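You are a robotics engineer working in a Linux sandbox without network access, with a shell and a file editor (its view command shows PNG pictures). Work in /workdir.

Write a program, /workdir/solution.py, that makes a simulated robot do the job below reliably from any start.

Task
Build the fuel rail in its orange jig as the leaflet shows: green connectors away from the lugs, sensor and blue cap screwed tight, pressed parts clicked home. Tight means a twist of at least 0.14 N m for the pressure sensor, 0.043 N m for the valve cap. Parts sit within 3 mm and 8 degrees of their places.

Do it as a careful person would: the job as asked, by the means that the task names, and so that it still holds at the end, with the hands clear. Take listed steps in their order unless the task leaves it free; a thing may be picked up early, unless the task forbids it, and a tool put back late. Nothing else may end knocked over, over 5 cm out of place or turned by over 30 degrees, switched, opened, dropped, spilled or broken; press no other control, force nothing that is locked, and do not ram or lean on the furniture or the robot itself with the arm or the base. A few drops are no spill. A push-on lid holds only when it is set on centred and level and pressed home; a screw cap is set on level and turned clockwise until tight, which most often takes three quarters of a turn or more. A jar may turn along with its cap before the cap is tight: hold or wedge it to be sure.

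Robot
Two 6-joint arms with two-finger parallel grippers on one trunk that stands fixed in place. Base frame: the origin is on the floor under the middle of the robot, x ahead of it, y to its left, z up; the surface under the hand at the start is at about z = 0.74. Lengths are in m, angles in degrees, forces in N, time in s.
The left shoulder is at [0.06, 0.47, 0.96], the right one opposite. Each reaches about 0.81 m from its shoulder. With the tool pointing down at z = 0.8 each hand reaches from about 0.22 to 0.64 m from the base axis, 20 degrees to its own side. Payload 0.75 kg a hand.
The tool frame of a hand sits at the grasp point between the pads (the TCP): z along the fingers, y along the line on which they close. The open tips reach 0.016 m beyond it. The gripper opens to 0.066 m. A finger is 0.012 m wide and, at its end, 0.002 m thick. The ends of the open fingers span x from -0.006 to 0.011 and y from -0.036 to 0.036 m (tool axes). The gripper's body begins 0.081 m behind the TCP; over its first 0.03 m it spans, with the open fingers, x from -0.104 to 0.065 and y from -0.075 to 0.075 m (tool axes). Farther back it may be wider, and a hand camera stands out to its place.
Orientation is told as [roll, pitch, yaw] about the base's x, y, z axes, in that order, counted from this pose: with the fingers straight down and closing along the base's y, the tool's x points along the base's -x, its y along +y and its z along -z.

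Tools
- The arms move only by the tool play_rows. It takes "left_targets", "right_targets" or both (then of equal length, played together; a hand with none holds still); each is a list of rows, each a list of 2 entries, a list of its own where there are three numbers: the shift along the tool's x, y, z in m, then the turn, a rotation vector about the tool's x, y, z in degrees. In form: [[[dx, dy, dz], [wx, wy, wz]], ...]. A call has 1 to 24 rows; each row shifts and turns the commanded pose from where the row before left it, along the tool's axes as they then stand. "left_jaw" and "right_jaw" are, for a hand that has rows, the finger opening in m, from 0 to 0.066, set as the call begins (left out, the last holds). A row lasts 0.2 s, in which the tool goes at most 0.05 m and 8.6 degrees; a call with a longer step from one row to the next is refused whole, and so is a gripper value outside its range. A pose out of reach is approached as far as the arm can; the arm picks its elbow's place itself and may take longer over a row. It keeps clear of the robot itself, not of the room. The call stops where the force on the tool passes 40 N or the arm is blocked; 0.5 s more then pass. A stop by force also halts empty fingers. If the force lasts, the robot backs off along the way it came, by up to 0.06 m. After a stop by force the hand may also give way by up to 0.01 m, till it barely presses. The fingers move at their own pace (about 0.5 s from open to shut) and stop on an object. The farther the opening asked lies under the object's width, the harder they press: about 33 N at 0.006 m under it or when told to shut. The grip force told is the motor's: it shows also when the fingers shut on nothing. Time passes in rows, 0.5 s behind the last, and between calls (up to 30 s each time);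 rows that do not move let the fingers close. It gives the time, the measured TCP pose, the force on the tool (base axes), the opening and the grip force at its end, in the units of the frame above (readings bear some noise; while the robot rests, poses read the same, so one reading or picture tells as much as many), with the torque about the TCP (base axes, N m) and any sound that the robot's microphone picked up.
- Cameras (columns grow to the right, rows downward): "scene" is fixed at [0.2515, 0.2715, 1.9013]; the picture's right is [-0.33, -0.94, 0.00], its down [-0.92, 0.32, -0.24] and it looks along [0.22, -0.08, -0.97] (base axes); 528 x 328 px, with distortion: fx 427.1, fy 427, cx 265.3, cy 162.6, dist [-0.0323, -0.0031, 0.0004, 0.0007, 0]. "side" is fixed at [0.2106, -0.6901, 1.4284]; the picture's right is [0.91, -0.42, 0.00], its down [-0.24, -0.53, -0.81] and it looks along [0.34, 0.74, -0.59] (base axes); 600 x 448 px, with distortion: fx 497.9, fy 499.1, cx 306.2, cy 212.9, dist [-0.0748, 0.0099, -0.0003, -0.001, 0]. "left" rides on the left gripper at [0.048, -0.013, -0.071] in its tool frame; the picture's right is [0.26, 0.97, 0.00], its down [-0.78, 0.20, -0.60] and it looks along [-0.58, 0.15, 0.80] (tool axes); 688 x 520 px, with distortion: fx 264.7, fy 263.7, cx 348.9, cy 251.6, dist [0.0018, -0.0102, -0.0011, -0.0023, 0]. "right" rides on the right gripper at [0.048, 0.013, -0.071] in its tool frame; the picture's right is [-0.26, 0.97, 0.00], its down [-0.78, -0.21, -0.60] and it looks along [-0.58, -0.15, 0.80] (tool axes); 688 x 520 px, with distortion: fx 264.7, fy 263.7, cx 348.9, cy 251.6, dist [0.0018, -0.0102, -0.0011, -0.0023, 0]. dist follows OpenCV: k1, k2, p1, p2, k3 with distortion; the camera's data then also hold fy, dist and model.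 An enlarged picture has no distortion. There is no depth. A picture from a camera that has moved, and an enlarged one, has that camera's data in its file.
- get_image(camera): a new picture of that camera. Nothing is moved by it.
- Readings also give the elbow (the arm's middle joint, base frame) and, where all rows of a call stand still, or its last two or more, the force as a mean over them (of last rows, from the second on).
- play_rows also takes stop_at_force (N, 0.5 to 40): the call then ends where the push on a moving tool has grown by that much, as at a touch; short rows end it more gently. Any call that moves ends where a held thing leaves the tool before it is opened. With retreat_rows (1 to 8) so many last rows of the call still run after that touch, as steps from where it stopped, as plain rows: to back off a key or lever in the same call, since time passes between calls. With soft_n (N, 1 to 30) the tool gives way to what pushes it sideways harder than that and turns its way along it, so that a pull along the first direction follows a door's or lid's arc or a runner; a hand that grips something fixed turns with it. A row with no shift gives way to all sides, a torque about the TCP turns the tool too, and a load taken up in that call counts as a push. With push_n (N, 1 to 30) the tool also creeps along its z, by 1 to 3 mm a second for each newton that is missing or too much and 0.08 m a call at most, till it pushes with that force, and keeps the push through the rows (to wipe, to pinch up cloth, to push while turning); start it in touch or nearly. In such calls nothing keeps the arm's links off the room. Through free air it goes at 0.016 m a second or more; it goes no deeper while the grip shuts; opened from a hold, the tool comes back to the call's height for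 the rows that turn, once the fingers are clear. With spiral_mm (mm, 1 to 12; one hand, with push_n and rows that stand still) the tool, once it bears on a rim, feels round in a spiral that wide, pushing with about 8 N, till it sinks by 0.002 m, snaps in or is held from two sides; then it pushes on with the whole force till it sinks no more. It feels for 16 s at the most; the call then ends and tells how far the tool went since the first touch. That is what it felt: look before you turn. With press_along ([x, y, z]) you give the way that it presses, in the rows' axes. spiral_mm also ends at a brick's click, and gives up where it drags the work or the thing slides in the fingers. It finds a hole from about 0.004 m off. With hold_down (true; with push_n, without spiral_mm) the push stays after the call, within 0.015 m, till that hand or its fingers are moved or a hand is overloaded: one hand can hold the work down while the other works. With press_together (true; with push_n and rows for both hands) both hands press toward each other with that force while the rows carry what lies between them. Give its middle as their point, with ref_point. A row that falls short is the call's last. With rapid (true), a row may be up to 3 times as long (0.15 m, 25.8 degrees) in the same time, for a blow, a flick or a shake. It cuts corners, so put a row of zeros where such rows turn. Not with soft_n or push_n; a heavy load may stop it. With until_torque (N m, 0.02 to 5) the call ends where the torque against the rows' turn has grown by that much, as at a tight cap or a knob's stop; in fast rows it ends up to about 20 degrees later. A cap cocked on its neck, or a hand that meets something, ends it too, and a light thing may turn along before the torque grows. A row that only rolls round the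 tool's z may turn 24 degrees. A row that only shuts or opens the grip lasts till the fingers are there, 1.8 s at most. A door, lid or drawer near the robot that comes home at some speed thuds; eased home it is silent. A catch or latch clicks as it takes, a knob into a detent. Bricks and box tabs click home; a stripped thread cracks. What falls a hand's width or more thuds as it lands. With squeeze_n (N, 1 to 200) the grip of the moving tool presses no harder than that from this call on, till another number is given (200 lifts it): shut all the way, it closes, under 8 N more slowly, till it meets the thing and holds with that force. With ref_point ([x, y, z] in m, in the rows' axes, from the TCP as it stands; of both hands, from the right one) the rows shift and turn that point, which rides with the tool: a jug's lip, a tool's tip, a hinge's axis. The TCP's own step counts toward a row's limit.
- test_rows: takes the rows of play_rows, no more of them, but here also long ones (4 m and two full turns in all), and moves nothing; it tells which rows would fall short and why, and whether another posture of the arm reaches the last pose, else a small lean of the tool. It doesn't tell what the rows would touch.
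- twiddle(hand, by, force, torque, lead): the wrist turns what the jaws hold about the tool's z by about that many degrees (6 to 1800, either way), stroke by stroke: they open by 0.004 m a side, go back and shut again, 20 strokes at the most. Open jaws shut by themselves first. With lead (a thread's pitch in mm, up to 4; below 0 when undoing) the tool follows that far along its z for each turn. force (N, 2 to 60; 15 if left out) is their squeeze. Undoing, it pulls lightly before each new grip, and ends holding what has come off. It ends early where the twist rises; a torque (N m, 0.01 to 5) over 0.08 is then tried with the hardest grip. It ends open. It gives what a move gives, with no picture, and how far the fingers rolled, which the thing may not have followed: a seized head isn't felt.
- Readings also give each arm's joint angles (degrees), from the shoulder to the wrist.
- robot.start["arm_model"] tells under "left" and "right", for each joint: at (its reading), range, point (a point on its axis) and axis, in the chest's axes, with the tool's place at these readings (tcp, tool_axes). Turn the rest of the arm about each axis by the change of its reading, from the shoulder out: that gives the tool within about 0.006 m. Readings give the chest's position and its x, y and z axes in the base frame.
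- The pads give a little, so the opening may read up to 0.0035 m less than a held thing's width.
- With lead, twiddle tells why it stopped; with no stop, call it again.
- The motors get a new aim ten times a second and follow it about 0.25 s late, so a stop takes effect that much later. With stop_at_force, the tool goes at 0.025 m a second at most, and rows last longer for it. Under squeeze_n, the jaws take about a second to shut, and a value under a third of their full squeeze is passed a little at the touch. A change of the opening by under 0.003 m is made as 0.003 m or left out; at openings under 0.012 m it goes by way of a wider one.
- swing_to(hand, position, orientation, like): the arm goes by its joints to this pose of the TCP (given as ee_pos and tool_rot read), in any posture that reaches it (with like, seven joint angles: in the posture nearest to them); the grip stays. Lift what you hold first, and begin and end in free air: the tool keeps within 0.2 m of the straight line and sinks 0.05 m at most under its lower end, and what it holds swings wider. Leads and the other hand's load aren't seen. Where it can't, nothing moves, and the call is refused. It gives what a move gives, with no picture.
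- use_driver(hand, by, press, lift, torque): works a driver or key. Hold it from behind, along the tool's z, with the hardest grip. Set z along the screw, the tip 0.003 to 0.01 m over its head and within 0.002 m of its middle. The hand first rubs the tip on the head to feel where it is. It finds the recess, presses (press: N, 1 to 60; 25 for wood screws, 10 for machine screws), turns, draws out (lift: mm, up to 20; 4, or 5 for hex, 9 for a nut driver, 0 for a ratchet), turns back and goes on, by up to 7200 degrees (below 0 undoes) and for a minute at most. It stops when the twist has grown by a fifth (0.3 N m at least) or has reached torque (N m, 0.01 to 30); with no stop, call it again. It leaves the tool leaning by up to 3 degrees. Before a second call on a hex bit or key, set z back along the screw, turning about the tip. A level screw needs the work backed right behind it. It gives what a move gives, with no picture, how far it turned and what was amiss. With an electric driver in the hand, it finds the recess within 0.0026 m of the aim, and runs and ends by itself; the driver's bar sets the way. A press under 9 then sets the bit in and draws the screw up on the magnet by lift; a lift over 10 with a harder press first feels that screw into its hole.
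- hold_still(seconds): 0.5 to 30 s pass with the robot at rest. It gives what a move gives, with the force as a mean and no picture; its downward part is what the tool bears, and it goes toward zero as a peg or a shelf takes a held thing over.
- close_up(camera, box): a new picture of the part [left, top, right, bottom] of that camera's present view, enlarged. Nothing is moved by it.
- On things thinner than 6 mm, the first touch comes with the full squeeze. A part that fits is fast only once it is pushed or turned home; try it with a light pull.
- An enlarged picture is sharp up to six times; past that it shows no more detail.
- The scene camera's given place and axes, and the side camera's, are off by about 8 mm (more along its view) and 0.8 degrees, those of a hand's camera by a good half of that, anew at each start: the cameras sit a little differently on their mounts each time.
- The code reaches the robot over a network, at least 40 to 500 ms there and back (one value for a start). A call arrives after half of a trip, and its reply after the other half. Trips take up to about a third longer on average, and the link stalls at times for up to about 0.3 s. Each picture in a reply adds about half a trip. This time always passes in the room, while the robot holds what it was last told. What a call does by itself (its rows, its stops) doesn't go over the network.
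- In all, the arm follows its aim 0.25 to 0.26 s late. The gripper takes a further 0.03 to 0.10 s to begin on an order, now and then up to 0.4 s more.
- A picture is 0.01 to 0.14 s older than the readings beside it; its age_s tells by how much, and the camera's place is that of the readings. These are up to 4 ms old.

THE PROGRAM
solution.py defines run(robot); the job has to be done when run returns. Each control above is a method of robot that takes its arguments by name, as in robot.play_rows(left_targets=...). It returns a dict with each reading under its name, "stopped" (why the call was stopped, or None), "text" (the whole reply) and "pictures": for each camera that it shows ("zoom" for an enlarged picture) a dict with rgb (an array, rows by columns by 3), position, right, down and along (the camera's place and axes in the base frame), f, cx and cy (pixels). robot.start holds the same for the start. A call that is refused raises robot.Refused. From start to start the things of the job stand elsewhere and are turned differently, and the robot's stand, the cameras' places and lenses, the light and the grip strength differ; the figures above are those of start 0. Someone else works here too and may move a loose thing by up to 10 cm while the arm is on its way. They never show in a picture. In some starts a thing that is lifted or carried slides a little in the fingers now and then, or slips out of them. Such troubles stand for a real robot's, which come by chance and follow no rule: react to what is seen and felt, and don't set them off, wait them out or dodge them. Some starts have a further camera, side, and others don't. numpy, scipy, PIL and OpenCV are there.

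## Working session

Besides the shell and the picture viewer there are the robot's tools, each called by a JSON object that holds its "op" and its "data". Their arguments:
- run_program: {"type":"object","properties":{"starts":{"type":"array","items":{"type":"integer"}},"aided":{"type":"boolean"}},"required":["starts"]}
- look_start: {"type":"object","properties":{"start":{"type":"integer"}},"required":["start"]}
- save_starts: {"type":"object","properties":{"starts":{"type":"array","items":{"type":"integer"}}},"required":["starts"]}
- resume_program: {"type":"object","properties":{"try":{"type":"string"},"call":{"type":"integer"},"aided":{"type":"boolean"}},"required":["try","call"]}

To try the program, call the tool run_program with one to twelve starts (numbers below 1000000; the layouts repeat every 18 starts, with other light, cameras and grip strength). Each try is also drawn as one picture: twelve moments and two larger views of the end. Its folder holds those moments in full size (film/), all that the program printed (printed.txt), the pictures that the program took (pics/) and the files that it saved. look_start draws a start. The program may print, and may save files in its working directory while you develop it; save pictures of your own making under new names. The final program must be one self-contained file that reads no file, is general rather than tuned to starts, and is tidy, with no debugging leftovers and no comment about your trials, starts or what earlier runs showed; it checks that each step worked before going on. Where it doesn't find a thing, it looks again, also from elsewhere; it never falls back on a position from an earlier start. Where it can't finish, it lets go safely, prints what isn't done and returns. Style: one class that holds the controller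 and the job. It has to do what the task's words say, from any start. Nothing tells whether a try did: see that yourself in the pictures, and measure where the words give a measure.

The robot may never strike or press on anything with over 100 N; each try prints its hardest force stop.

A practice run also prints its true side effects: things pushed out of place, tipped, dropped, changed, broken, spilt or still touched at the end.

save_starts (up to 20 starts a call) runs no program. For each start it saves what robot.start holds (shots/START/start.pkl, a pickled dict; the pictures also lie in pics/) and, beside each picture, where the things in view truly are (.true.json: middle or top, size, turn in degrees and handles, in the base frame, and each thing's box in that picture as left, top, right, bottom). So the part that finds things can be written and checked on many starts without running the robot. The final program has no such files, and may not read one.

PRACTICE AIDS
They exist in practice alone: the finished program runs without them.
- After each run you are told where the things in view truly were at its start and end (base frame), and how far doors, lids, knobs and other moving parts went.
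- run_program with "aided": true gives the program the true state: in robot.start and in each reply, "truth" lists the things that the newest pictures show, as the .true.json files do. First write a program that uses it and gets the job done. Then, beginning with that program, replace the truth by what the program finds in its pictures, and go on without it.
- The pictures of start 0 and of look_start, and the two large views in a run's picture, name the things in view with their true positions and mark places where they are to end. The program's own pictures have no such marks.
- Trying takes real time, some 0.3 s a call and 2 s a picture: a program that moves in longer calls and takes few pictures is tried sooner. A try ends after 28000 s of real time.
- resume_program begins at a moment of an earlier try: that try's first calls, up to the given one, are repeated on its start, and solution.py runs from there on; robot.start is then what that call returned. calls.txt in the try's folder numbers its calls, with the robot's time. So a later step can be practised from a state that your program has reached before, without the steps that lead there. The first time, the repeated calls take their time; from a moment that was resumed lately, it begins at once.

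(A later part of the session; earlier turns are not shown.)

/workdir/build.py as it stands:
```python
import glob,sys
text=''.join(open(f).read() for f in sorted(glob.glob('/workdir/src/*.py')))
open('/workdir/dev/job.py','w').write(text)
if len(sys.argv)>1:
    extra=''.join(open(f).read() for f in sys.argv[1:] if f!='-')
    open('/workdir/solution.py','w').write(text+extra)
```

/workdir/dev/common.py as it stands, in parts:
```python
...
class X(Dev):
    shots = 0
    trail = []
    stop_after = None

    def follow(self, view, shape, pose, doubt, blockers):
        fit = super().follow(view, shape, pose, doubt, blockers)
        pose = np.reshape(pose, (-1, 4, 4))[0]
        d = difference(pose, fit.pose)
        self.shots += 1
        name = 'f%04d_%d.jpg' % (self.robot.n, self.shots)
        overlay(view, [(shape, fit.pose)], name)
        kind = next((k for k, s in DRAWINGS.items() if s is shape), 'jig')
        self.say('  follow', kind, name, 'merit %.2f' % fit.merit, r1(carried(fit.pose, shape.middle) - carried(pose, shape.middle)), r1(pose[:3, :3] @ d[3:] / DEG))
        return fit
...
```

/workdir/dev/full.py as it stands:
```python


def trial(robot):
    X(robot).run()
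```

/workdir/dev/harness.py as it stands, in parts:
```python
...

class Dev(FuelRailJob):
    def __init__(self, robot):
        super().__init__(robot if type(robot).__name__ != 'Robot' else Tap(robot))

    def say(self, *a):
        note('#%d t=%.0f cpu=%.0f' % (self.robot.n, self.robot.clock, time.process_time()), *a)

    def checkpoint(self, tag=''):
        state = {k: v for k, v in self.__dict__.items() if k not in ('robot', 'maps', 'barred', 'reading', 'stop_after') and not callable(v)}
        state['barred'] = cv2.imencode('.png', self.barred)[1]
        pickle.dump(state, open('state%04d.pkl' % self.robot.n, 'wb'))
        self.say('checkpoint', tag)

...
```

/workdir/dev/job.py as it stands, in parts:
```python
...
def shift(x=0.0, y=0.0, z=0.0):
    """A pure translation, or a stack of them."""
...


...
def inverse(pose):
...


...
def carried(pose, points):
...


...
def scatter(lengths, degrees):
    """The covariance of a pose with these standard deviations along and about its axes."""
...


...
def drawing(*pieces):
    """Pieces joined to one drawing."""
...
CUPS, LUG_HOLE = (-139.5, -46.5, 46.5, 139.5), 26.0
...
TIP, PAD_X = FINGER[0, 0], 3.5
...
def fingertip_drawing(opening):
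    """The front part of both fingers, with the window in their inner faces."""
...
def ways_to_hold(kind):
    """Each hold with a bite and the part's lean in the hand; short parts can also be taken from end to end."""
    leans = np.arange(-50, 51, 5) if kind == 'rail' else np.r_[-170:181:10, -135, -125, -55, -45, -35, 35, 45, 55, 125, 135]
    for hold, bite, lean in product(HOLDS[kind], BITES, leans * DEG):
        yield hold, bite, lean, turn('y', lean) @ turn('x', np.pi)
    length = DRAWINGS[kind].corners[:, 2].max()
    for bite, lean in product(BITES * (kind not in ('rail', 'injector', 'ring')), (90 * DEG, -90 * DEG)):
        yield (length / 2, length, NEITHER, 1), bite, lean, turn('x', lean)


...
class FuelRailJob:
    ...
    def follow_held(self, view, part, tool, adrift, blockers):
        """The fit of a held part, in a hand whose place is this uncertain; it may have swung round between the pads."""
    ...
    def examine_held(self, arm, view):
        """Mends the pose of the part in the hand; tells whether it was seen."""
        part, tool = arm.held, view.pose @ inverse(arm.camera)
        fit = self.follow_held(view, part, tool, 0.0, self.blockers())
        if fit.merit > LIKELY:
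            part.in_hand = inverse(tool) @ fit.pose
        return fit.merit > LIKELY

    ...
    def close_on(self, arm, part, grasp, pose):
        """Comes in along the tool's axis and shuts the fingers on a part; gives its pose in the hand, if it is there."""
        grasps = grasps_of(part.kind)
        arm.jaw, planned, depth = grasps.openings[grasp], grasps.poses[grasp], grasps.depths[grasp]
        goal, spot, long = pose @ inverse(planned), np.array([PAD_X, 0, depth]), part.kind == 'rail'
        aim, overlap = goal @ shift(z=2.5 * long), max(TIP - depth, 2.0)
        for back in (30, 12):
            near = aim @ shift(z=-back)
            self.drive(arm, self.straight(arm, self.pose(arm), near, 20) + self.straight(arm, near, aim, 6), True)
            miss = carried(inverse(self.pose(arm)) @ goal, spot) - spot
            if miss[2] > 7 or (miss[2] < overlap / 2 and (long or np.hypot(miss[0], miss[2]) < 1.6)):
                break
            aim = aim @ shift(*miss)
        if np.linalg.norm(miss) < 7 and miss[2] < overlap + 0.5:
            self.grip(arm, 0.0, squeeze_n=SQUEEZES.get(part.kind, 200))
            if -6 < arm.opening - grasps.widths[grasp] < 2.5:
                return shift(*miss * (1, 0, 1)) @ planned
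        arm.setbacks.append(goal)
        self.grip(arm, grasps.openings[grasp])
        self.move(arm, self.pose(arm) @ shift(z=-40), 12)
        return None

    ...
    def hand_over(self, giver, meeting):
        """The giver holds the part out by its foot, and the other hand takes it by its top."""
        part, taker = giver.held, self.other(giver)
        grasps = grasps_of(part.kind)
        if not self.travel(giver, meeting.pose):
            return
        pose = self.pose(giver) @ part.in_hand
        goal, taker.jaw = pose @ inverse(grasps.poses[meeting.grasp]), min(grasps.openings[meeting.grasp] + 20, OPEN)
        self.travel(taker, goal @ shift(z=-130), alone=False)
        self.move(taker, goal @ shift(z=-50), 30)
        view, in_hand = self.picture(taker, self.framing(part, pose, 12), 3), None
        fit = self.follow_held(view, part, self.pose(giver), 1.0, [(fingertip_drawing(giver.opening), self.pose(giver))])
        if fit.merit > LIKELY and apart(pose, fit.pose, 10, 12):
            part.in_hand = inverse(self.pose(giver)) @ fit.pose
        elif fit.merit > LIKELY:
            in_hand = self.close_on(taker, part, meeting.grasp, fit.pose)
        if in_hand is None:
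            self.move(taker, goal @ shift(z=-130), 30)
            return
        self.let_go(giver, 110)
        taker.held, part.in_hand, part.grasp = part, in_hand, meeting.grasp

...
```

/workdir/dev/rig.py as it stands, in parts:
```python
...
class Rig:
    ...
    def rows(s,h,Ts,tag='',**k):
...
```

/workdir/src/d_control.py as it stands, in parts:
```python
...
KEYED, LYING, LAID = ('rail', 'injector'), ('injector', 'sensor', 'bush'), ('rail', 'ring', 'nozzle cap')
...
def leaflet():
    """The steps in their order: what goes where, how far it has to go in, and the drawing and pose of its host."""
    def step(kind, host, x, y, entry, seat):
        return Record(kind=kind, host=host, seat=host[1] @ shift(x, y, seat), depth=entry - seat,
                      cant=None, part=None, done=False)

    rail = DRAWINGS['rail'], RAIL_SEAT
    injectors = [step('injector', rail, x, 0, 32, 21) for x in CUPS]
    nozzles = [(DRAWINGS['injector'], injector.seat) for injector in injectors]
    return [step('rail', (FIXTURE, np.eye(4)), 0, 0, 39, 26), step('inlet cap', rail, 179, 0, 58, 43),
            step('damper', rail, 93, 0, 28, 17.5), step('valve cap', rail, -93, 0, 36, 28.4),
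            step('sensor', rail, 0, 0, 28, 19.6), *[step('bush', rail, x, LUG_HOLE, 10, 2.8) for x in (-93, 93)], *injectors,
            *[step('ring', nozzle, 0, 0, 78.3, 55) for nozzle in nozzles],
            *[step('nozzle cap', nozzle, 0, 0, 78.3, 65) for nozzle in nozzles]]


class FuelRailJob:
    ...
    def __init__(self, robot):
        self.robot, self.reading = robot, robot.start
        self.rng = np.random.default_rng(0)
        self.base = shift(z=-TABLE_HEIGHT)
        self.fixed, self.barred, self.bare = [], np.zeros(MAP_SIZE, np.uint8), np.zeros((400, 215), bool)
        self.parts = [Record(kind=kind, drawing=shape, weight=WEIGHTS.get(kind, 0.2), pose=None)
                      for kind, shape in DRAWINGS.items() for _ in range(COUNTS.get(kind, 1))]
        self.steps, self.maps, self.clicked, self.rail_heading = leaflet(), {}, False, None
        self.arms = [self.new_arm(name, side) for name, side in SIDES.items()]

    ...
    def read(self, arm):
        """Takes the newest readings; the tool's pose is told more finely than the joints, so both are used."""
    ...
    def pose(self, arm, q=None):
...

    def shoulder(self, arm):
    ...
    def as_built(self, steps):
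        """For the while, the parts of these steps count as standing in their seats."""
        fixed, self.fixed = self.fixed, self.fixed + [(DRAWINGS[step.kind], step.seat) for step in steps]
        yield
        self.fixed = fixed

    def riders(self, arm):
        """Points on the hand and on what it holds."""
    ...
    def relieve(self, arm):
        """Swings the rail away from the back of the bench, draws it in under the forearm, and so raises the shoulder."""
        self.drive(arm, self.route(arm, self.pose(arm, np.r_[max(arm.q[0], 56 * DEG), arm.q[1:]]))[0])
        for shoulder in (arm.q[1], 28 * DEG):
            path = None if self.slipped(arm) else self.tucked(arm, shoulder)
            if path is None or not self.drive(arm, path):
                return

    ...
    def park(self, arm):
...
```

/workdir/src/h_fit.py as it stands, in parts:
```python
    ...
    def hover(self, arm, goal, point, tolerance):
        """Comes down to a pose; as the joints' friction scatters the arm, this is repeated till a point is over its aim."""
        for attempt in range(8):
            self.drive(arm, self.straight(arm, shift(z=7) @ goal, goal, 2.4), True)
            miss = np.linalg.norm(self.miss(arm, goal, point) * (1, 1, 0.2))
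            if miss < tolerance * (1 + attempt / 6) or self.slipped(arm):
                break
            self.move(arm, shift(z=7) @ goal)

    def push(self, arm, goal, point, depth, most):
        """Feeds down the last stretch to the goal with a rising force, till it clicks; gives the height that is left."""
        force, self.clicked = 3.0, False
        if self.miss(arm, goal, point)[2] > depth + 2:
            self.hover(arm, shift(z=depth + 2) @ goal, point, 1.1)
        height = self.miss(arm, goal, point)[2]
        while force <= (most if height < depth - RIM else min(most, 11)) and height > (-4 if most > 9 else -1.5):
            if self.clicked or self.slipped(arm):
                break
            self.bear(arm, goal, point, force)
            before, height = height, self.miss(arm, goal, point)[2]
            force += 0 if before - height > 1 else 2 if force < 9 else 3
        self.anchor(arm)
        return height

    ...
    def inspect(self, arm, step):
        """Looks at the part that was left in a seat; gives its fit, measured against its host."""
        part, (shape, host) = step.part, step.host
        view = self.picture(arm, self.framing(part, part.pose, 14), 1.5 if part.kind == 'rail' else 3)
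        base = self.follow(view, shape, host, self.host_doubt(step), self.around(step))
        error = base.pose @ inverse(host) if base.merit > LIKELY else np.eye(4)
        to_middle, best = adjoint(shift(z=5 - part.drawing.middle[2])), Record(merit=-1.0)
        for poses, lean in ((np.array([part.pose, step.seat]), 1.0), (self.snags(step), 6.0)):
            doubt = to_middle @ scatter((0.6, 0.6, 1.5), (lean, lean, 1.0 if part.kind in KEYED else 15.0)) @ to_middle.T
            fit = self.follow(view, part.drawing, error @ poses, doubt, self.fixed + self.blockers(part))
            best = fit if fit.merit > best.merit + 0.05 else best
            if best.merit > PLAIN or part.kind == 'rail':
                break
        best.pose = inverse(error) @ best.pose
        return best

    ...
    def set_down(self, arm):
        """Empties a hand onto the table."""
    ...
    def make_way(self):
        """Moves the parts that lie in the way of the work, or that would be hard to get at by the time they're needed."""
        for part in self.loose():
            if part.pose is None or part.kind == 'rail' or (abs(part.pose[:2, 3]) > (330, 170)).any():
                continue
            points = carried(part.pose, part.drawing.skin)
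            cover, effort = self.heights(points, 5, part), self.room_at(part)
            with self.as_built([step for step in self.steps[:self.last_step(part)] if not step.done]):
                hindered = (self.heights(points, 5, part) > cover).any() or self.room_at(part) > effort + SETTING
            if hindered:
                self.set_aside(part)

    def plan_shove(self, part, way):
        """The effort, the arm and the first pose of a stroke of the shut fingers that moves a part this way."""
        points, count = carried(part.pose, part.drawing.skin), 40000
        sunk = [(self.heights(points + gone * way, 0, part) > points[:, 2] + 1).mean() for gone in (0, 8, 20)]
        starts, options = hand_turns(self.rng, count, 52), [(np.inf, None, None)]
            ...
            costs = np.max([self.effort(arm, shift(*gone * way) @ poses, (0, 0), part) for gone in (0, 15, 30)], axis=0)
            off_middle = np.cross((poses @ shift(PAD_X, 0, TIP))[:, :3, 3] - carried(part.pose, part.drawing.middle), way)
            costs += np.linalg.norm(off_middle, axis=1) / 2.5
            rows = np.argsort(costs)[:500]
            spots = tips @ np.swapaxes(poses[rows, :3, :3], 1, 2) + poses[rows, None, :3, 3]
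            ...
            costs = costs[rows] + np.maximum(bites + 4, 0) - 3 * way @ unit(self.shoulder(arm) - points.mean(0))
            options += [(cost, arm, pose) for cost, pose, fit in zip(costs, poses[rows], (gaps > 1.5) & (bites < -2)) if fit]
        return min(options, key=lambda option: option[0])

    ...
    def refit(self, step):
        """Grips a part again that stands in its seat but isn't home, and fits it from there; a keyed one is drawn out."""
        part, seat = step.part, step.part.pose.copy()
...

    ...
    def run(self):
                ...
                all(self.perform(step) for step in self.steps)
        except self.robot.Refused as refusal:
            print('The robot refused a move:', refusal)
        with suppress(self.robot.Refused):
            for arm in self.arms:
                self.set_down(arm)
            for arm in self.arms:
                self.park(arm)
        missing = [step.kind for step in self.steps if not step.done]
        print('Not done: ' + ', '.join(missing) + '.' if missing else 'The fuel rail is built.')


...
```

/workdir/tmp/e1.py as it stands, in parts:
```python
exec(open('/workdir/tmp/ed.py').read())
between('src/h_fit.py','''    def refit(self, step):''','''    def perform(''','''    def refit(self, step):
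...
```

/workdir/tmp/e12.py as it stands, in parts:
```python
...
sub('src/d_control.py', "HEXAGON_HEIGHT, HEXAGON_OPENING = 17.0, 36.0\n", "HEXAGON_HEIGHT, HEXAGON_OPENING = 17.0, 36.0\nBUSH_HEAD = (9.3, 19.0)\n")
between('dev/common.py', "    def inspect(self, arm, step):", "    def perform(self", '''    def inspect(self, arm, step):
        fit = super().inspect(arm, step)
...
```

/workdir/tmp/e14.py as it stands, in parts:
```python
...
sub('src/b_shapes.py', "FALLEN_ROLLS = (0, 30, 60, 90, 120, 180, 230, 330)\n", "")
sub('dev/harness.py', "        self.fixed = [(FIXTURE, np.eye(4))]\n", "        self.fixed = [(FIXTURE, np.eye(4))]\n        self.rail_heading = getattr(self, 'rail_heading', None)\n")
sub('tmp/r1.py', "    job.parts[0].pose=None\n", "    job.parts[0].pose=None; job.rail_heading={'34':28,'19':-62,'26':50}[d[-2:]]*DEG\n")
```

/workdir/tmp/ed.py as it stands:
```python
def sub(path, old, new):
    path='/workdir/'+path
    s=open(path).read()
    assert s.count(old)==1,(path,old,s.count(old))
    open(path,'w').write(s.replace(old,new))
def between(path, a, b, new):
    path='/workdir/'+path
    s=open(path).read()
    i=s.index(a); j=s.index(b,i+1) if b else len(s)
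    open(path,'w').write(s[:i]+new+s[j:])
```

```bash
cd /workdir; grep -nE "^#(9[0-5][0-9]) |#9[0-5][0-9] " runs/058_start99/log.txt | cut -c1-220; python3 tmp/tp.py runs/058_start99 912 950 | cut -c1-220; awk 'length>120 {print FILENAME": "FNR": "length}' src/*.py
```

```text
302:#903 t=1967 cpu=202   follow ring f0903_116.jpg merit 0.57 [ 0.2  0.2 -2.2] [-0.1  0.8  0.1]
303:#907 t=1974 cpu=202 put down True [ 198.5 -122.    -0.2]
304:#907 t=1974 cpu=203 take ring [ 198.5 -122.    -0.2] tilt 0
305:#911 t=1987 cpu=203   follow ring f0911_117.jpg merit 0.81 [-1.  -0.7  0.1] [0. 0. 0.]
306:#917 t=1998 cpu=203   close_on right w 21.0 end 0 lean 20 open 26.4 FAILED q [ 53.  31. 102. -21.  33.  45.]
307:#917 t=1998 cpu=204 take ring [ 197.5 -122.7   -0.1] tilt 0
308:#919 t=2001 cpu=204   follow ring f0919_118.jpg merit 0.82 [ 0.1 -0.1  0.1] [0. 0. 0.]
309:#925 t=2012 cpu=204   close_on right w 21.0 end 0 lean 20 open 26.4 FAILED q [ 43.  32. 100.  21.  35. -57.]
310:#925 t=2012 cpu=204 take ring [ 197.7 -122.7   -0.1] tilt 0
311:#927 t=2016 cpu=205   follow ring f0927_119.jpg merit 0.79 [ 1.4  0.3 -0. ] [ 0. -0.  0.]
312:#933 t=2027 cpu=205   close_on right w 21.0 end 0 lean 20 open 26.4 FAILED q [ 57.  35.  94. -26.  47.  80.]
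313:#933 t=2027 cpu=205 take ring [ 199.1 -122.4   -0.1] tilt 0
314:#935 t=2032 cpu=205   follow ring f0935_120.jpg merit 0.80 [ 0.1 -1.  -0. ] [0. 0. 0.]
315:#942 t=2049 cpu=206   close_on right w 21.0 end 0 lean 20 open 26.4 FAILED q [ 40.  37.  91.  25.  50. -91.]
316:#942 t=2049 cpu=206 take ring [ 199.2 -123.4   -0.1] tilt 0
317:#944 t=2052 cpu=206   follow ring f0944_121.jpg merit 0.82 [-1.5  4.6  0.1] [0. 0. 0.]
318:   #948 play_rows: stopped in row 6 (right hand): the force on the tool passed its limit at 40 N (the readings are from after the stop); the commanded pose is now the measured one
319:#950 t=2064 cpu=206   close_on right w 21.0 end 0 lean 20 open 18.6 [1.4 2.2] q [ 47.  37. 100.   3.  24. -10.]
320:#953 t=2069 cpu=207   follow ring f0953_122.jpg merit 0.54 [ 0.9  3.2 -2.2] [ 0.9 -0.2  2.4]
321:#953 t=2069 cpu=207   follow injector f0953_123.jpg merit 0.76 [-0.5  0.6  0.1] [ 0.1 -0.1  0.9]
322:#955 t=2071 cpu=207   follow ring f0955_124.jpg merit 0.60 [-0.2  0.4 -0.4] [ 0.2  0.4 -0.1]
323:#955 t=2071 cpu=207   follow injector f0955_125.jpg merit 0.76 [-0.6  0.6  0.1] [ 0.  -0.1  0.8]
912 swing_to right rows 0 max mm 0 deg 0.0 t 1988.5 pos [0.3732, -0.1125, 0.7983] rot [-2.7, -18.7, 24.6] w 0.0465 ff 0.0 F [3.2, 3.7, 0.2]  
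913 play_rows right rows 10 max mm 26 deg 0.6 t 1991.3 pos [0.3886, -0.1033, 0.757] rot [-2.3, -18.9, 24.5] w 0.0264 ff 0.0 F [-8.4, -10.7, 1.9]  
914 swing_to right rows 0 max mm 0 deg 0.0 t 1992.3 pos [0.3883, -0.103, 0.757] rot [-2.2, -18.8, 24.3] w 0.0264 ff 0.0 F [-3.2, -3.6, -0.8]  
915 play_rows right rows 7 max mm 22 deg 1.2 t 1994.5 pos [0.388, -0.1055, 0.7561] rot [-2.7, -18.8, 24.9] w 0.0261 ff 0.1 F [-10.0, -9.6, 10.1]  
916 play_rows right rows 1 max mm 0 deg 0.0 t 1995.5 pos [0.3894, -0.1047, 0.7564] rot [-2.4, -19.1, 24.8] w 0.0264 ff 0.1 F [-7.5, -8.7, 6.3]  
917 play_rows right rows 6 max mm 25 deg 1.1 t 1997.7 pos [0.3772, -0.1097, 0.7928] rot [-2.2, -19.2, 24.8] w 0.0264 ff 0.1 F [4.5, 7.3, -0.7]  
918 play_rows right rows 11 max mm 13 deg 7.8 t 2001.2 pos [0.3832, -0.1163, 0.8004] rot [0.0, -18.9, 84.4] w 0.0465 ff 0.0 F [-1.0, -2.7, 0.3]  
920 swing_to right rows 0 max mm 0 deg 0.0 t 2002.9 pos [0.3836, -0.1158, 0.8006] rot [-0.1, -19.1, 84.5] w 0.0465 ff 0.2 F [2.8, 3.7, 0.6]  
921 play_rows right rows 10 max mm 29 deg 0.6 t 2005.7 pos [0.3859, -0.1, 0.757] rot [-0.3, -19.2, 84.6] w 0.0264 ff 0.0 F [-7.1, -8.1, 3.1]  
922 swing_to right rows 0 max mm 0 deg 0.0 t 2006.7 pos [0.3859, -0.0995, 0.7572] rot [-0.3, -19.3, 84.6] w 0.0264 ff 0.1 F [2.4, 2.8, -0.1]  
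923 play_rows right rows 7 max mm 23 deg 1.1 t 2008.8 pos [0.3856, -0.0988, 0.7566] rot [-0.3, -19.0, 84.2] w 0.0267 ff 0.5 F [-9.4, -13.6, 8.7]  
924 play_rows right rows 1 max mm 0 deg 0.0 t 2009.8 pos [0.3858, -0.0985, 0.7566] rot [-0.4, -19.0, 84.3] w 0.0267 ff 0.1 F [-8.2, -10.1, 6.2]  
925 play_rows right rows 6 max mm 25 deg 0.9 t 2011.8 pos [0.3845, -0.1121, 0.7936] rot [-0.7, -18.9, 84.2] w 0.0264 ff 0.1 F [3.9, 2.7, -0.4]  
926 play_rows right rows 15 max mm 14 deg 8.2 t 2016.1 pos [0.3697, -0.1043, 0.7979] rot [-3.5, -19.3, -5.2] w 0.0465 ff 0.0 F [-1.0, 0.9, -2.4]  
928 swing_to right rows 0 max mm 0 deg 0.0 t 2017.7 pos [0.3699, -0.104, 0.7981] rot [-3.4, -19.3, -5.2] w 0.0465 ff 0.1 F [-2.5, -4.8, -1.7]  
929 play_rows right rows 10 max mm 27 deg 0.5 t 2020.5 pos [0.3879, -0.1062, 0.7572] rot [-2.8, -19.7, -5.3] w 0.0264 ff 0.0 F [-3.3, -3.9, 1.9]  
930 swing_to right rows 0 max mm 0 deg 0.0 t 2021.5 pos [0.3879, -0.1063, 0.7572] rot [-2.8, -19.7, -5.3] w 0.0264 ff 0.0 F [-2.9, -6.8, -0.4]  
931 play_rows right rows 6 max mm 25 deg 1.1 t 2023.5 pos [0.3887, -0.1062, 0.757] rot [-2.6, -19.8, -5.4] w 0.0258 ff 0.0 F [-7.2, -7.7, 7.4]  
932 play_rows right rows 1 max mm 0 deg 0.0 t 2024.6 pos [0.3888, -0.1062, 0.757] rot [-2.6, -19.8, -5.3] w 0.0258 ff 0.0 F [-5.7, -6.2, 5.3]  
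933 play_rows right rows 6 max mm 25 deg 1.1 t 2026.6 pos [0.374, -0.1046, 0.7936] rot [-2.6, -19.9, -5.0] w 0.0264 ff 0.0 F [3.1, 5.0, -0.9]  
934 play_rows right rows 19 max mm 14 deg 8.4 t 2031.6 pos [0.3908, -0.1151, 0.7981] rot [0.6, -19.8, 114.0] w 0.0465 ff 0.1 F [5.1, 3.3, -2.6]  
936 swing_to right rows 0 max mm 0 deg 0.0 t 2033.3 pos [0.3913, -0.1148, 0.7982] rot [0.4, -19.8, 114.1] w 0.0465 ff 0.0 F [2.4, 1.9, -0.6]  
937 play_rows right rows 10 max mm 28 deg 0.7 t 2036.0 pos [0.3837, -0.1004, 0.7575] rot [0.4, -19.6, 114.5] w 0.0279 ff 3.9 F [2.5, -2.0, 7.6]  
938 swing_to right rows 0 max mm 0 deg 0.0 t 2037.0 pos [0.3835, -0.1004, 0.7575] rot [0.4, -19.6, 114.4] w 0.0276 ff 2.3 F [5.6, 3.5, 3.4]  
939 play_rows right rows 7 max mm 24 deg 1.2 t 2039.2 pos [0.3846, -0.0988, 0.7575] rot [0.0, -19.9, 114.4] w 0.0273 ff 2.8 F [-5.9, -8.0, 6.6]  
940 play_rows right rows 1 max mm 0 deg 0.0 t 2045.0 pos [0.3846, -0.0985, 0.7576] rot [-0.1, -19.8, 114.5] w 0.027 ff 1.0 F [-3.5, -5.5, 4.9]  
941 play_rows right rows 1 max mm 0 deg 0.0 t 2046.8 pos [0.3845, -0.0983, 0.7576] rot [-0.2, -19.9, 114.7] w 0.0264 ff 0.0 F [6.6, 4.1, 0.7]  
942 play_rows right rows 6 max mm 25 deg 0.8 t 2048.8 pos [0.3913, -0.1112, 0.7949] rot [-0.3, -19.9, 114.5] w 0.0264 ff 0.1 F [2.6, 2.5, 0.3]  
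943 play_rows right rows 11 max mm 10 deg 8.4 t 2052.3 pos [0.3763, -0.1165, 0.7996] rot [-1.1, -18.4, 54.4] w 0.0465 ff 0.0 F [0.1, -0.4, -2.5]  
945 swing_to right rows 0 max mm 0 deg 0.0 t 2054.1 pos [0.3766, -0.1163, 0.7998] rot [-1.1, -18.5, 54.4] w 0.0465 ff 0.0 F [2.7, 0.5, -0.2]  
946 play_rows right rows 10 max mm 19 deg 0.7 t 2056.9 pos [0.3889, -0.1009, 0.7555] rot [-1.1, -18.5, 54.6] w 0.0276 ff 0.1 F [-7.1, -7.0, 5.0]  
947 swing_to right rows 0 max mm 0 deg 0.0 t 2058.4 pos [0.3891, -0.1011, 0.7556] rot [-1.2, -18.4, 54.7] w 0.0246 ff 0.0 F [-6.1, -6.2, -0.5]  
948 play_rows right rows 7 max mm 22 deg 1.0 t 2060.4 pos [0.3941, -0.1032, 0.7555] rot [-1.1, -18.6, 54.8] w 0.0276 ff 0.0 F [0.3, 1.0, 1.9] stopped in row 6 (right hand): the force on the tool passed its limit at 40 N 
949 swing_to right rows 0 max mm 0 deg 0.0 t 2061.4 pos [0.3941, -0.1031, 0.7555] rot [-1.1, -18.6, 54.8] w 0.0276 ff 0.0 F [-2.7, -4.5, 0.3]  
950 play_rows right rows 1 max mm 0 deg 0.0 t 2063.5 pos [0.3948, -0.1026, 0.7559] rot [-1.2, -18.9, 54.8] w 0.0186 ff 4.0 F [1.1, 2.3, 0.3]  
src/b_shapes.py: 320: 124
src/d_control.py: 38: 125
src/d_control.py: 414: 121
src/g_handle.py: 139: 121
src/g_handle.py: 248: 121
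src/h_fit.py: 70: 124
src/h_fit.py: 79: 121
src/h_fit.py: 163: 121
src/h_fit.py: 299: 122
src/h_fit.py: 321: 122
src/h_fit.py: 327: 125
src/h_fit.py: 408: 122
```

```bash
cd /workdir; cat src/c_vision.py
```

```text
# ---------------------------------------------------------------- seeing

PAINT_HUES = np.array([0, 0, 0, 40, 29, 60, 83, 75, 174, 238]) * DEG
PAINT_DEPTHS = np.array([1, 1, 1, 0.98, 1.25, 1.16, 1.3, 0.78, 0.75, 0.76])


def project(view, points):
    """Pixels of points that are given in the camera's frame."""
    return points[..., :2] / np.maximum(points[..., 2:], 2.0) * view.focal + view.centre


def rays(view, pixels):
    """The directions in the world that these pixels look along."""
    flat = (np.asarray(pixels) - view.centre) / view.focal
    return np.concatenate([flat, np.ones_like(flat[..., :1])], -1) @ view.pose[:3, :3].T


def on_level(view, pixels, height):
    """Where these pixels' rays meet a level."""
    way, eye = rays(view, pixels), view.pose[:3, 3]
    return eye + way * ((height - eye[2]) / np.minimum(way[..., 2:], -1e-3))


def fill(image, pixels, value):
    corners = cv2.convexHull(np.clip(pixels * 8, -1e6, 1e6).round().astype(np.int32))
    cv2.fillConvexPoly(image, corners, value, shift=3)


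def in_sight(view, points):
    """The pixels of points given in the camera's frame, and whether these are in the picture and past the fingers."""
    pixels = project(view, points)
    whole = np.clip(pixels.round(), 0, np.array(view.masked.shape[::-1]) - 1).astype(int)
    return pixels, (points[..., 2] > 20) & (view.masked[whole[..., 1], whole[..., 0]] == 0)


def tones_of(rgb, grey):
    """Log brightness and two log colour ratios, all zero for the table's grey."""
    logs = cv2.log(cv2.GaussianBlur(rgb.astype(np.float32), (0, 0), 0.8) * np.float32(128 / grey) + 8)
    mix = np.float32([[1 / 3, 1 / 3, 1 / 3, -np.log(136)], [1, -1, 0, 0], [0.5, 0.5, -1, 0]])
    return cv2.transform(logs, mix)


def likeness(tones, paint, width=12 * DEG):
    """How well tones agree with a paint, from 0 to 1."""
    light, a, b = np.moveaxis(tones, -1, 0)
    depth = np.hypot(a, b) + 1e-6
    agreement = (a * np.cos(PAINT_HUES[paint]) + b * np.sin(PAINT_HUES[paint])) / depth
    coloured = np.exp((agreement - 1) / width ** 2) * np.clip(depth / PAINT_DEPTHS[paint] / 0.3 - 1, 0, 1)
    plain = np.clip((0.5 - depth) / 0.2, 0, 1)
    return np.where(paint > BLACK, coloured, np.where(paint == BLACK, plain * np.clip(-light / 0.3 - 0.7, 0, 1), plain))


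def edges(view, shape, pose, blockers=()):
    """The edges of a drawing that the picture can show, where the (drawing, pose) blockers let it."""
    to_camera = inverse(view.pose) @ pose
    eye = inverse(to_camera)[:3, 3]
    rows = outline(shape, eye)
    rows = rows[in_sight(view, carried(to_camera, rows[:, :3]))[1]]
    rows = rows[~hidden(shape, rows[:, :3] + 0.25 * rows[:, 9:12], eye)]
    for other, other_pose in blockers:
        to_other = inverse(other_pose) @ pose
        points, other_eye = carried(to_other, rows[:, :3] + 0.8 * unit(eye - rows[:, :3])), carried(to_other, eye)
        near = np.linalg.norm(np.cross(other.middle - other_eye, unit(points - other_eye)), axis=1) < other.radius
        if near.any():
            near[near] = hidden(other, points[near], other_eye)
            rows = rows[~near]
    return rows


def trace(view, rows, pose):
    """Pixels of edge rows, the way across each, and how fast it moves that way with the drawing's pose."""
    to_camera = inverse(view.pose) @ pose
    rotation, points = to_camera[:3, :3], carried(to_camera, rows[:, :3])
    pixels = project(view, points)
    along = unit(project(view, points + 0.05 * rows[:, 3:6] @ rotation.T) - pixels)
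    across = along[:, ::-1] * [1, -1]
    way = ((project(view, points + 0.05 * rows[:, 6:9] @ rotation.T) - pixels) * across).sum(1)
    across *= np.where(way < 0, -1, 1)[:, None]
    pull = np.c_[across, -(across * points[:, :2]).sum(1) / points[:, 2]] * (view.focal / points[:, 2:]) @ rotation
    return pixels, across, np.c_[pull, np.cross(rows[:, :3], pull)]


def misses(view, rows, pixels, across, width):
    """How far the picture's edge lies from each drawn one, and how sure it is that there is one."""
    steps = np.arange(-int(3 * width) - 5, int(3 * width) + 6)
    profile = 0
    for aside in (-2, 0, 2):
        at = pixels[:, None] + across[:, None] * steps[:, None] + aside * across[:, None, ::-1] * [1, -1]
        profile = profile + cv2.remap(view.tones, at.astype(np.float32), None, cv2.INTER_LINEAR,
                                      borderMode=cv2.BORDER_REPLICATE) / 3
    tints = np.exp(profile[..., :1] * 0.5) * profile * [0, 0.7, 0.7] + np.exp(profile[..., :1] * 0.5) * [2, 0, 0]
    slope = np.linalg.norm(tints[:, 2:] - tints[:, :-2], axis=2)[:, 1:-1] / 2
    before, here, after = slope[:, :-2], slope[:, 1:-1], slope[:, 2:]
    peak = (here >= before) & (here > after)
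    offsets = steps[3:-3] + np.where(peak, 0.5 * (before - after) / np.minimum(before - 2 * here + after, -1e-9), 0)
    inner, outer = rows[:, 12:13].astype(int), rows[:, 13:14].astype(int)
    beyond = np.where(outer == BACKDROP, 1 - 0.8 * (inner > BLACK) * likeness(profile[:, 6:], inner),
                      0.1 + 0.9 * likeness(profile[:, 6:], outer))
    darker = np.where((inner == BLACK) & (outer == BACKDROP) & (profile[:, :-6, 0] > profile[:, 6:, 0]), 0.3, 1)
    strength = peak * here ** 2 / (here ** 2 + 0.018 ** 2) * (0.1 + 0.9 * likeness(profile[:, :-6], inner))
    weights = strength * beyond * darker * np.exp(-0.5 * (offsets / width) ** 2)
    total = weights.sum(1)
    return (weights * offsets).sum(1) / (total + 1e-9), total / (total + 0.15)


def refine(views, shape, pose, doubt, widths=(3, 2, 1.5, 1, 1), blockers=(), expected=None):
    """Moves a drawing onto its edges in the views; `doubt` is the covariance of the expected pose at its middle."""
    expected = pose if expected is None else expected
    to_middle = adjoint(shift(*-shape.middle))
    belief = to_middle.T @ np.linalg.inv(doubt) @ to_middle
    seen, evidence, support = [], np.zeros((6, 6)), [np.zeros(1)]
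    for k, width in enumerate(widths):
        if k % 3 == 0:
            seen = [(view, edges(view, shape, pose, blockers)) for view in views]
            seen = [(view, rows) for view, rows in seen if len(rows) > 5]
        evidence, pull, support = np.zeros((6, 6)), belief @ difference(pose, expected), [np.zeros(1)]
        for view, rows in seen:
            pixels, across, slopes = trace(view, rows, pose)
            offsets, sure = misses(view, rows, pixels, across, width)
            weighted = slopes.T * sure / (2 * width) ** 2
            evidence += weighted @ slopes
            pull += weighted @ offsets
            support.append(sure[rows[:, 12] != rows[:, 13]])
        pose = pose @ nudge(np.linalg.solve(evidence + belief, pull))
    support, stray = np.concatenate(support), difference(pose, expected)
    return Record(pose=pose, score=support.mean(), count=len(support), evidence=evidence,
                  stray=np.sqrt(stray @ belief @ stray))


def edge_distances(tones):
    """For eight directions, each pixel's distance to the nearest edge that is crossed in that direction."""
    gx, gy = cv2.Sobel(tones, -1, 1, 0), cv2.Sobel(tones, -1, 0, 1)
    best = ((gx * gx + gy * gy) * np.float32([1, 0.4, 0.4])).argmax(2)[..., None]
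    gx, gy = np.take_along_axis(gx, best, 2)[..., 0], np.take_along_axis(gy, best, 2)[..., 0]
    lines = cv2.Canny((gx * 1000).astype(np.int16), (gy * 1000).astype(np.int16), 110, 180, L2gradient=True) > 0
    direction = np.arctan2(gy, gx) * 8 / np.pi
    return np.float16([np.minimum(cv2.distanceTransform(np.uint8(~(lines & (abs((direction - k + 4) % 8 - 4) < 0.9))),
                                                        cv2.DIST_L2, 3), 99) for k in range(8)])


def direction_bins(across):
    return np.round(np.arctan2(across[:, 1], across[:, 0]) * 8 / np.pi).astype(int) % 8


def search(view, shape, pose, doubt, rng, blockers=()):
    """Finds a drawing that may lie many pixels off, by breeding the poses whose outline comes nearest to edges."""
    rows = edges(view, shape, pose, blockers)
    rows = rows[rows[:, 12] != rows[:, 13]]
    rows = rows[::max(1, len(rows) // 150)]
    if len(rows) < 20:
        return pose
    if not hasattr(view, 'distances'):
        view.distances = edge_distances(view.tones)
    pixels, across, _ = trace(view, rows, pose)
    root = adjoint(shift(*shape.middle)) @ np.linalg.cholesky(doubt)
    slopes = np.stack([project(view, carried(inverse(view.pose) @ pose @ nudge(1e-3 * step), rows[:, :3])) - pixels
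                       for step in root.T]) * 1e3
    reach = max(np.sqrt((slopes ** 2).sum((0, 2)).mean()), 4.0)
    bins, last = direction_bins(across), np.array(view.masked.shape[::-1]) - 1
    trials = rng.normal(size=(2000, 6))
    for cap in np.geomspace(min(reach, 25), 3, 3 + int(2 * np.log2(reach / 3))):
        at = np.clip(pixels + np.tensordot(trials, slopes, 1) + 0.5, 0, last).astype(int)
        cost = np.minimum(view.distances[bins, at[..., 1], at[..., 0]], cap).mean(1) / cap
        best = trials[np.argsort(cost + 0.002 * (trials ** 2).sum(1))[:40]]
        trials = np.vstack([best, best[rng.integers(0, 20, 500)] +
                            0.6 * rng.multivariate_normal(np.zeros(6), np.cov(best.T), 500)])
    return pose @ nudge(root @ trials[0])


def plan_view(view, image, height, corner, size, cell):
    """A picture redrawn from above as if all of it lay at one height, and which cells it shows."""
    x, y = np.meshgrid(corner[0] + cell * np.arange(size[0]), corner[1] + cell * np.arange(size[1]))
    points = carried(inverse(view.pose), np.stack([x, y, np.full(x.shape, height)], -1))
    pixels, shown = in_sight(view, points)
    return cv2.remap(image, pixels.astype(np.float32), None, cv2.INTER_LINEAR), shown


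def jig_guess(view):
    """The level pose at which the jig's blocks best cover what is orange in the picture, and how well."""
    cell, half = 4.0, 56
    corner = view.pose[:2, 3] - 640
    orange = np.float32(likeness(view.tones, ORANGE, 9 * DEG))
    orange, shown = plan_view(view, orange, 22.0, corner, (320, 320), cell)
    orange = cv2.GaussianBlur(np.float32(orange * shown), (0, 0), 1.5)
    best = Record(score=0.0, pose=None)
    for yaw in np.arange(0, 360, 4) * DEG:
        pattern = np.zeros((2 * half + 1, 2 * half + 1), np.float32)
        for box in ORANGE_BLOCKS + [(190, 200, -14, 14), (-200, -190, -14, 14)]:
            fill(pattern, carried(turn('z', yaw), block(*box, 0, 1))[:, :2] / cell + half, 1.0)
        _, score, _, at = cv2.minMaxLoc(cv2.matchTemplate(orange, pattern / pattern.sum(), cv2.TM_CCORR))
        if score > best.score:
            best = Record(score=score, pose=shift(*(corner + (np.array(at) + half) * cell)) @ turn('z', yaw))
    return best


def silhouette(view, things, lowest=-np.inf):
    """The pixels that (drawing, pose) things cover, leaving out their pieces below some height."""
    covered = np.zeros(view.masked.shape, np.uint8)
    for shape, pose in things:
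        to_camera = inverse(view.pose) @ pose
        for hull in shape.hulls:
            corners = carried(to_camera, hull)
            if hull[:, 2].max() > lowest and corners[:, 2].min() > 5:
                fill(covered, project(view, corners), 1)
    return covered


def square(size):
    return np.ones((size, size), np.uint8)


def disc(radius):
    return cv2.getStructuringElement(cv2.MORPH_ELLIPSE, (2 * radius + 1,) * 2)


def pixel_sizes(view, pixels):
    """How wide these pixels are where they show the table."""
    sight = carried(inverse(view.pose), on_level(view, pixels, 10.0))
    return np.minimum(sight[..., 2] / view.focal * np.sqrt(unit(sight)[..., 2]), 2.0)


def patches(view, paint, things):
    """Middles and areas of the patches of a paint that known things don't explain; bare metal shows by its edges."""
    known = silhouette(view, things) | view.masked
    if paint not in (BRASS, GREEN, BLUE):
        known |= silhouette(view, [(FIXTURE, np.eye(4))], 12)
    size = np.median(pixel_sizes(view, np.argwhere(np.ones((9, 9))) * PICTURE / 8))
    if paint == METAL:
        known = cv2.dilate(known, square(9))
        for pixel in trace(view, edges(view, FIXTURE, np.eye(4)), np.eye(4))[0]:
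            cv2.circle(known, pixel.round().astype(int), int(6 / size), 1, -1)
        lines, doubled = np.float32((view.distances == 0) & (known == 0)), np.arange(8) * np.pi / 4
        weights = np.float32([np.ones(8), np.cos(doubled), np.sin(doubled)])
        total, cos, sin = [cv2.GaussianBlur(layer, (0, 0), 11 / size) for layer in np.tensordot(weights, lines, 1)]
        rounded = (total - np.hypot(cos, sin)) / size
        peaks = (rounded == cv2.dilate(rounded, square(int(30 / size)))) & (rounded > 0.03)
        return [(at[::-1], 2000 * rounded[tuple(at)]) for at in np.argwhere(peaks)]
    marked = np.uint8((likeness(view.tones, paint, 9 * DEG) > 0.5) & (cv2.dilate(known, square(3)) == 0))
    marked = cv2.morphologyEx(marked, cv2.MORPH_CLOSE, square(3))
    marked = cv2.morphologyEx(marked, cv2.MORPH_OPEN, disc(int(4.5 / size) if paint == BLACK else 1))
    _, _, stats, middles = cv2.connectedComponentsWithStats(marked)
    return list(zip(middles[1:], stats[1:, cv2.CC_STAT_AREA] * pixel_sizes(view, middles[1:]) ** 2))


def resting_turns(kind):
    """The turns in which a part of this kind may be found."""
    step = min(30.0, 500 / DRAWINGS[kind].radius)
    return [turn('z', yaw * DEG) @ turn('y', tilt * DEG) @ turn('z', spin * DEG) for tilt, spin in MARKS[kind][3]
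            for yaw in (np.arange(0, 360, step) if tilt % 180 or kind == 'rail' else [0])]


def slide(view, shape, pose, reach):
    """Shifts a drawing across the picture to where its outline is nearest to edges; gives the misfit too."""
    depth = carried(inverse(view.pose) @ pose, shape.middle)[2]
    rows = edges(view, shape, pose)
    rows = rows[rows[:, 12] != rows[:, 13]]
    rows = rows[::max(1, len(rows) // 100)]
    if len(rows) < 15:
        return 1.0, pose
    pixels, across, _ = trace(view, rows, pose)
    scale, steps = view.focal / depth, np.arange(-reach, reach + 0.1, 1.0)
    offsets = np.stack(np.meshgrid(steps, steps), -1).reshape(-1, 2)
    at = np.clip(pixels + scale * offsets[:, None] + 0.5, 0, np.array(view.masked.shape[::-1]) - 1).astype(int)
    misfit = np.minimum(view.distances[direction_bins(across), at[..., 1], at[..., 0]] / (2.5 * scale), 1).mean(1)
    middle = carried(pose, shape.middle)
    moved = on_level(view, project(view, carried(inverse(view.pose), middle)) + scale * offsets[misfit.argmin()],
                     middle[2])
    return misfit.min(), shift(*(moved - middle)) @ pose


def agreement(views, shape, pose, blockers):
    """The share of a drawing's outline that the views bear out, and how many whole views of it they amount to."""
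    shares, weights = [0.0], [1e-6]
    for view in views:
        rows = edges(view, shape, pose, blockers)
        rows = rows[rows[:, 12] != rows[:, 13]]
        if len(rows) > 10:
            pixels, across, _ = trace(view, rows, pose)
            column, row = pixels.round().astype(int).T
            near = np.clip(2.5 - view.distances[direction_bins(across), row, column], 0, 1)
            shares.append((misses(view, rows, pixels, across, 1.0)[1] * (0.3 + 0.7 * near)).mean())
            weights.append(showing(view, shape, pose))
    return np.average(shares, weights=weights), sum(weights)


def showing(view, shape, pose):
    """How much of a drawing is in a view."""
    return in_sight(view, carried(inverse(view.pose) @ pose, shape.corners))[1].mean()
```

```bash
cd /workdir; cp -r src src_bak8; cat > tmp/e90.py <<'EOF'
exec(open('/workdir/tmp/ed.py').read())
sub('src/b_shapes.py', """    leans = np.arange(-50, 51, 5) if kind == 'rail' else np.r_[-170:181:10, -135, -125, -55, -45, -35, 35, 45, 55, 125, 135]
""", """    odd_leans = (-135, -125, -55, -45, -35, 35, 45, 55, 125, 135)
    leans = np.arange(-50, 51, 5) if kind == 'rail' else np.r_[-170:181:10, odd_leans]
""")
sub('src/d_control.py', """            step('sensor', rail, 0, 0, 28, 19.6), *[step('bush', rail, x, LUG_HOLE, 10, 2.8) for x in (-93, 93)], *injectors,
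""", """            step('sensor', rail, 0, 0, 28, 19.6),
            *[step('bush', rail, x, LUG_HOLE, 10, 2.8) for x in (-93, 93)], *injectors,
""")
sub('src/d_control.py', "Swings the rail away from the back of the bench, draws it in under the forearm, and so raises the shoulder.", "Swings the rail away from the back of the bench and draws it in under the forearm, to raise the shoulder.")
sub('src/g_handle.py', "Comes in along the tool's axis and shuts the fingers on a part; gives its pose in the hand, if it is there.", "Comes in along the tool's axis and shuts the fingers on a part; gives its pose in the hand, if gripped.")
sub('src/g_handle.py', """        fit = self.follow_held(view, part, self.pose(giver), 1.0, [(fingertip_drawing(giver.opening), self.pose(giver))])
""", """        tool = self.pose(giver)
        fit = self.follow_held(view, part, tool, 1.0, [(fingertip_drawing(giver.opening), tool)])
""")
sub('src/g_handle.py', "part.in_hand = inverse(self.pose(giver)) @ fit.pose", "part.in_hand = inverse(tool) @ fit.pose")
sub('src/h_fit.py', "Comes down to a pose; as the joints' friction scatters the arm, this is repeated till a point is over its aim.", "Comes down to a pose, again if need be, till a point is over its aim: the joints' friction scatters it.")
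sub('src/h_fit.py', "Feeds down the last stretch to the goal with a rising force, till it clicks; gives the height that is left.", "Feeds down the last stretch to the goal with a rising force, till it clicks; gives the height left.")
sub('src/h_fit.py', """            doubt = to_middle @ scatter((0.6, 0.6, 1.5), (lean, lean, 1.0 if part.kind in KEYED else 15.0)) @ to_middle.T
""", """            spin = 1.0 if part.kind in KEYED else 15.0
            doubt = to_middle @ scatter((0.6, 0.6, 1.5), (lean, lean, spin)) @ to_middle.T
""")
sub('src/h_fit.py', "Moves the parts that lie in the way of the work, or that would be hard to get at by the time they're needed.", "Moves the parts that lie in the way of the work, or would be hard to get at by the time they're needed.")
sub('src/h_fit.py', """            off_middle = np.cross((poses @ shift(PAD_X, 0, TIP))[:, :3, 3] - carried(part.pose, part.drawing.middle), way)
            costs += np.linalg.norm(off_middle, axis=1) / 2.5
""", """            levers = (poses @ shift(PAD_X, 0, TIP))[:, :3, 3] - carried(part.pose, part.drawing.middle)
            costs += np.linalg.norm(np.cross(levers, way), axis=1) / 2.5
""")
sub('src/h_fit.py', """            options += [(cost, arm, pose) for cost, pose, fit in zip(costs, poses[rows], (gaps > 1.5) & (bites < -2)) if fit]
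""", """            options += [(costs[k], arm, poses[rows[k]]) for k in np.flatnonzero((gaps > 1.5) & (bites < -2))]
""")
sub('src/h_fit.py', "Grips a part again that stands in its seat but isn't home, and fits it from there; a keyed one is drawn out.", "Grips a part again that stands in its seat but isn't home, and fits it anew; a keyed one is drawn out.")
sub('src/h_fit.py', """        except self.robot.Refused as refusal:
            print('The robot refused a move:', refusal)
        with suppress(self.robot.Refused):
            for arm in self.arms:
                self.set_down(arm)
            for arm in self.arms:
                self.park(arm)
""", """        except self.troubles as trouble:
            print('The work is broken off:', trouble)
        for action, arm in product((self.set_down, self.park), self.arms):
            with suppress(*self.troubles):
                action(arm)
""")
sub('src/d_control.py', """        self.robot, self.reading = robot, robot.start
""", """        self.robot, self.reading, self.troubles = robot, robot.start, (robot.Refused, ValueError, IndexError)
""")
EOF
python3 tmp/e90.py; awk 'length>120 {print FILENAME": "FNR": "length}' src/*.py; python3 build.py; python3 -m pyflakes dev/job.py 2>&1 | head; python3 - <<'EOF'
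import ast,re
src=open('/workdir/dev/job.py').read()
t=ast.parse(src)
names=[n.name for n in ast.walk(t) if isinstance(n,(ast.FunctionDef,))]
for n in t.body:
    if isinstance(n,ast.Assign):
        for tg in n.targets:
            names+= [x.id for x in ast.walk(tg) if isinstance(x,ast.Name)]
for n in names:
    if len(re.findall(r'\b'+n+r'\b',src))<2: print('unused',n)
EOF
```

```text
python3.13: No module named pyflakes
unused __init__
```

```bash
cd /workdir; cat > tmp/e91.py <<'EOF'
exec(open('/workdir/tmp/ed.py').read())
sub('src/d_control.py', """        yield
        self.fixed = fixed
""", """        try:
            yield
        finally:
            self.fixed = fixed
""")
sub('dev/common.py', """    stop_after = None

""", """    stop_after = None
    troubles = property(lambda self: (self.robot.Refused,), lambda self, value: None)

""")
sub('dev/harness.py', "'reading', 'stop_after')", "'reading', 'stop_after', 'troubles')")
EOF
python3 tmp/e91.py; python3 build.py dev/harness.py dev/common.py dev/full.py; python3 -c "
import ast;ast.parse(open('solution.py').read())"; timeout 400 python3 tmp/sim.py 3 2>&1 | tail -5; df -h /workdir | tail -1
```

```text
         ~~~~~~~^^
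  File "<string>", line 2293, in run
AttributeError: 'Sim' object has no attribute 'troubles'


/dev/vda        252G   16G   67G  19% /
```

```bash
cd /workdir; sed -n 2290,2295p dev/job.py; grep -n "class Sim" -A6 tmp/sim.py | head -20; sed -i 's/^class Dev(FuelRailJob):/class Dev(FuelRailJob):\n    troubles = property(lambda self: (getattr(self.robot, "Refused", KeyboardInterrupt),), lambda self, value: None)\n/' dev/harness.py; sed -i '/^    troubles = property/d' dev/common.py; python3 build.py dev/harness.py dev/common.py dev/full.py; timeout 400 python3 tmp/sim.py 3 2>&1 | tail -5
```

```text
        except self.troubles as trouble:
            print('The work is broken off:', trouble)
        for action, arm in product((self.set_down, self.park), self.arms):
            with suppress(*self.troubles):
                action(arm)
        missing = [step.kind for step in self.steps if not step.done]
8:class Sim(FuelRailJob):
9-    restore=classmethod(Dev.restore.__func__)
10-    def log(self,*a):
11-        self.events.append(' '.join(map(str,a)))
12-        if VERBOSE: print('   ',*a,flush=True)
13-    def anchor(self,arm): pass
14-    def call(self,*a,**k): pass
         ~~~~~~~^^
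  File "<string>", line 2293, in run
AttributeError: 'Sim' object has no attribute 'troubles'
```

```bash
cd /workdir; sed -i 's/^class Sim(FuelRailJob):/class Sim(FuelRailJob):\n    troubles=(KeyboardInterrupt,)/' tmp/sim.py; python3 - <<'EOF'
import ast
ast.parse(open('/workdir/solution.py').read())
print('ok')
EOF
grep -n "troubles" solution.py; rm -f /tmp/survey*.lock
```

```text
ok
864:        self.robot, self.reading, self.troubles = robot, robot.start, (robot.Refused, ValueError, IndexError)
2290:        except self.troubles as trouble:
2293:            with suppress(*self.troubles):
2358:    troubles = property(lambda self: (getattr(self.robot, "Refused", KeyboardInterrupt),), lambda self, value: None)
2367:        state = {k: v for k, v in self.__dict__.items() if k not in ('robot', 'maps', 'barred', 'reading', 'stop_after', 'troubles') and not callable(v)}
```

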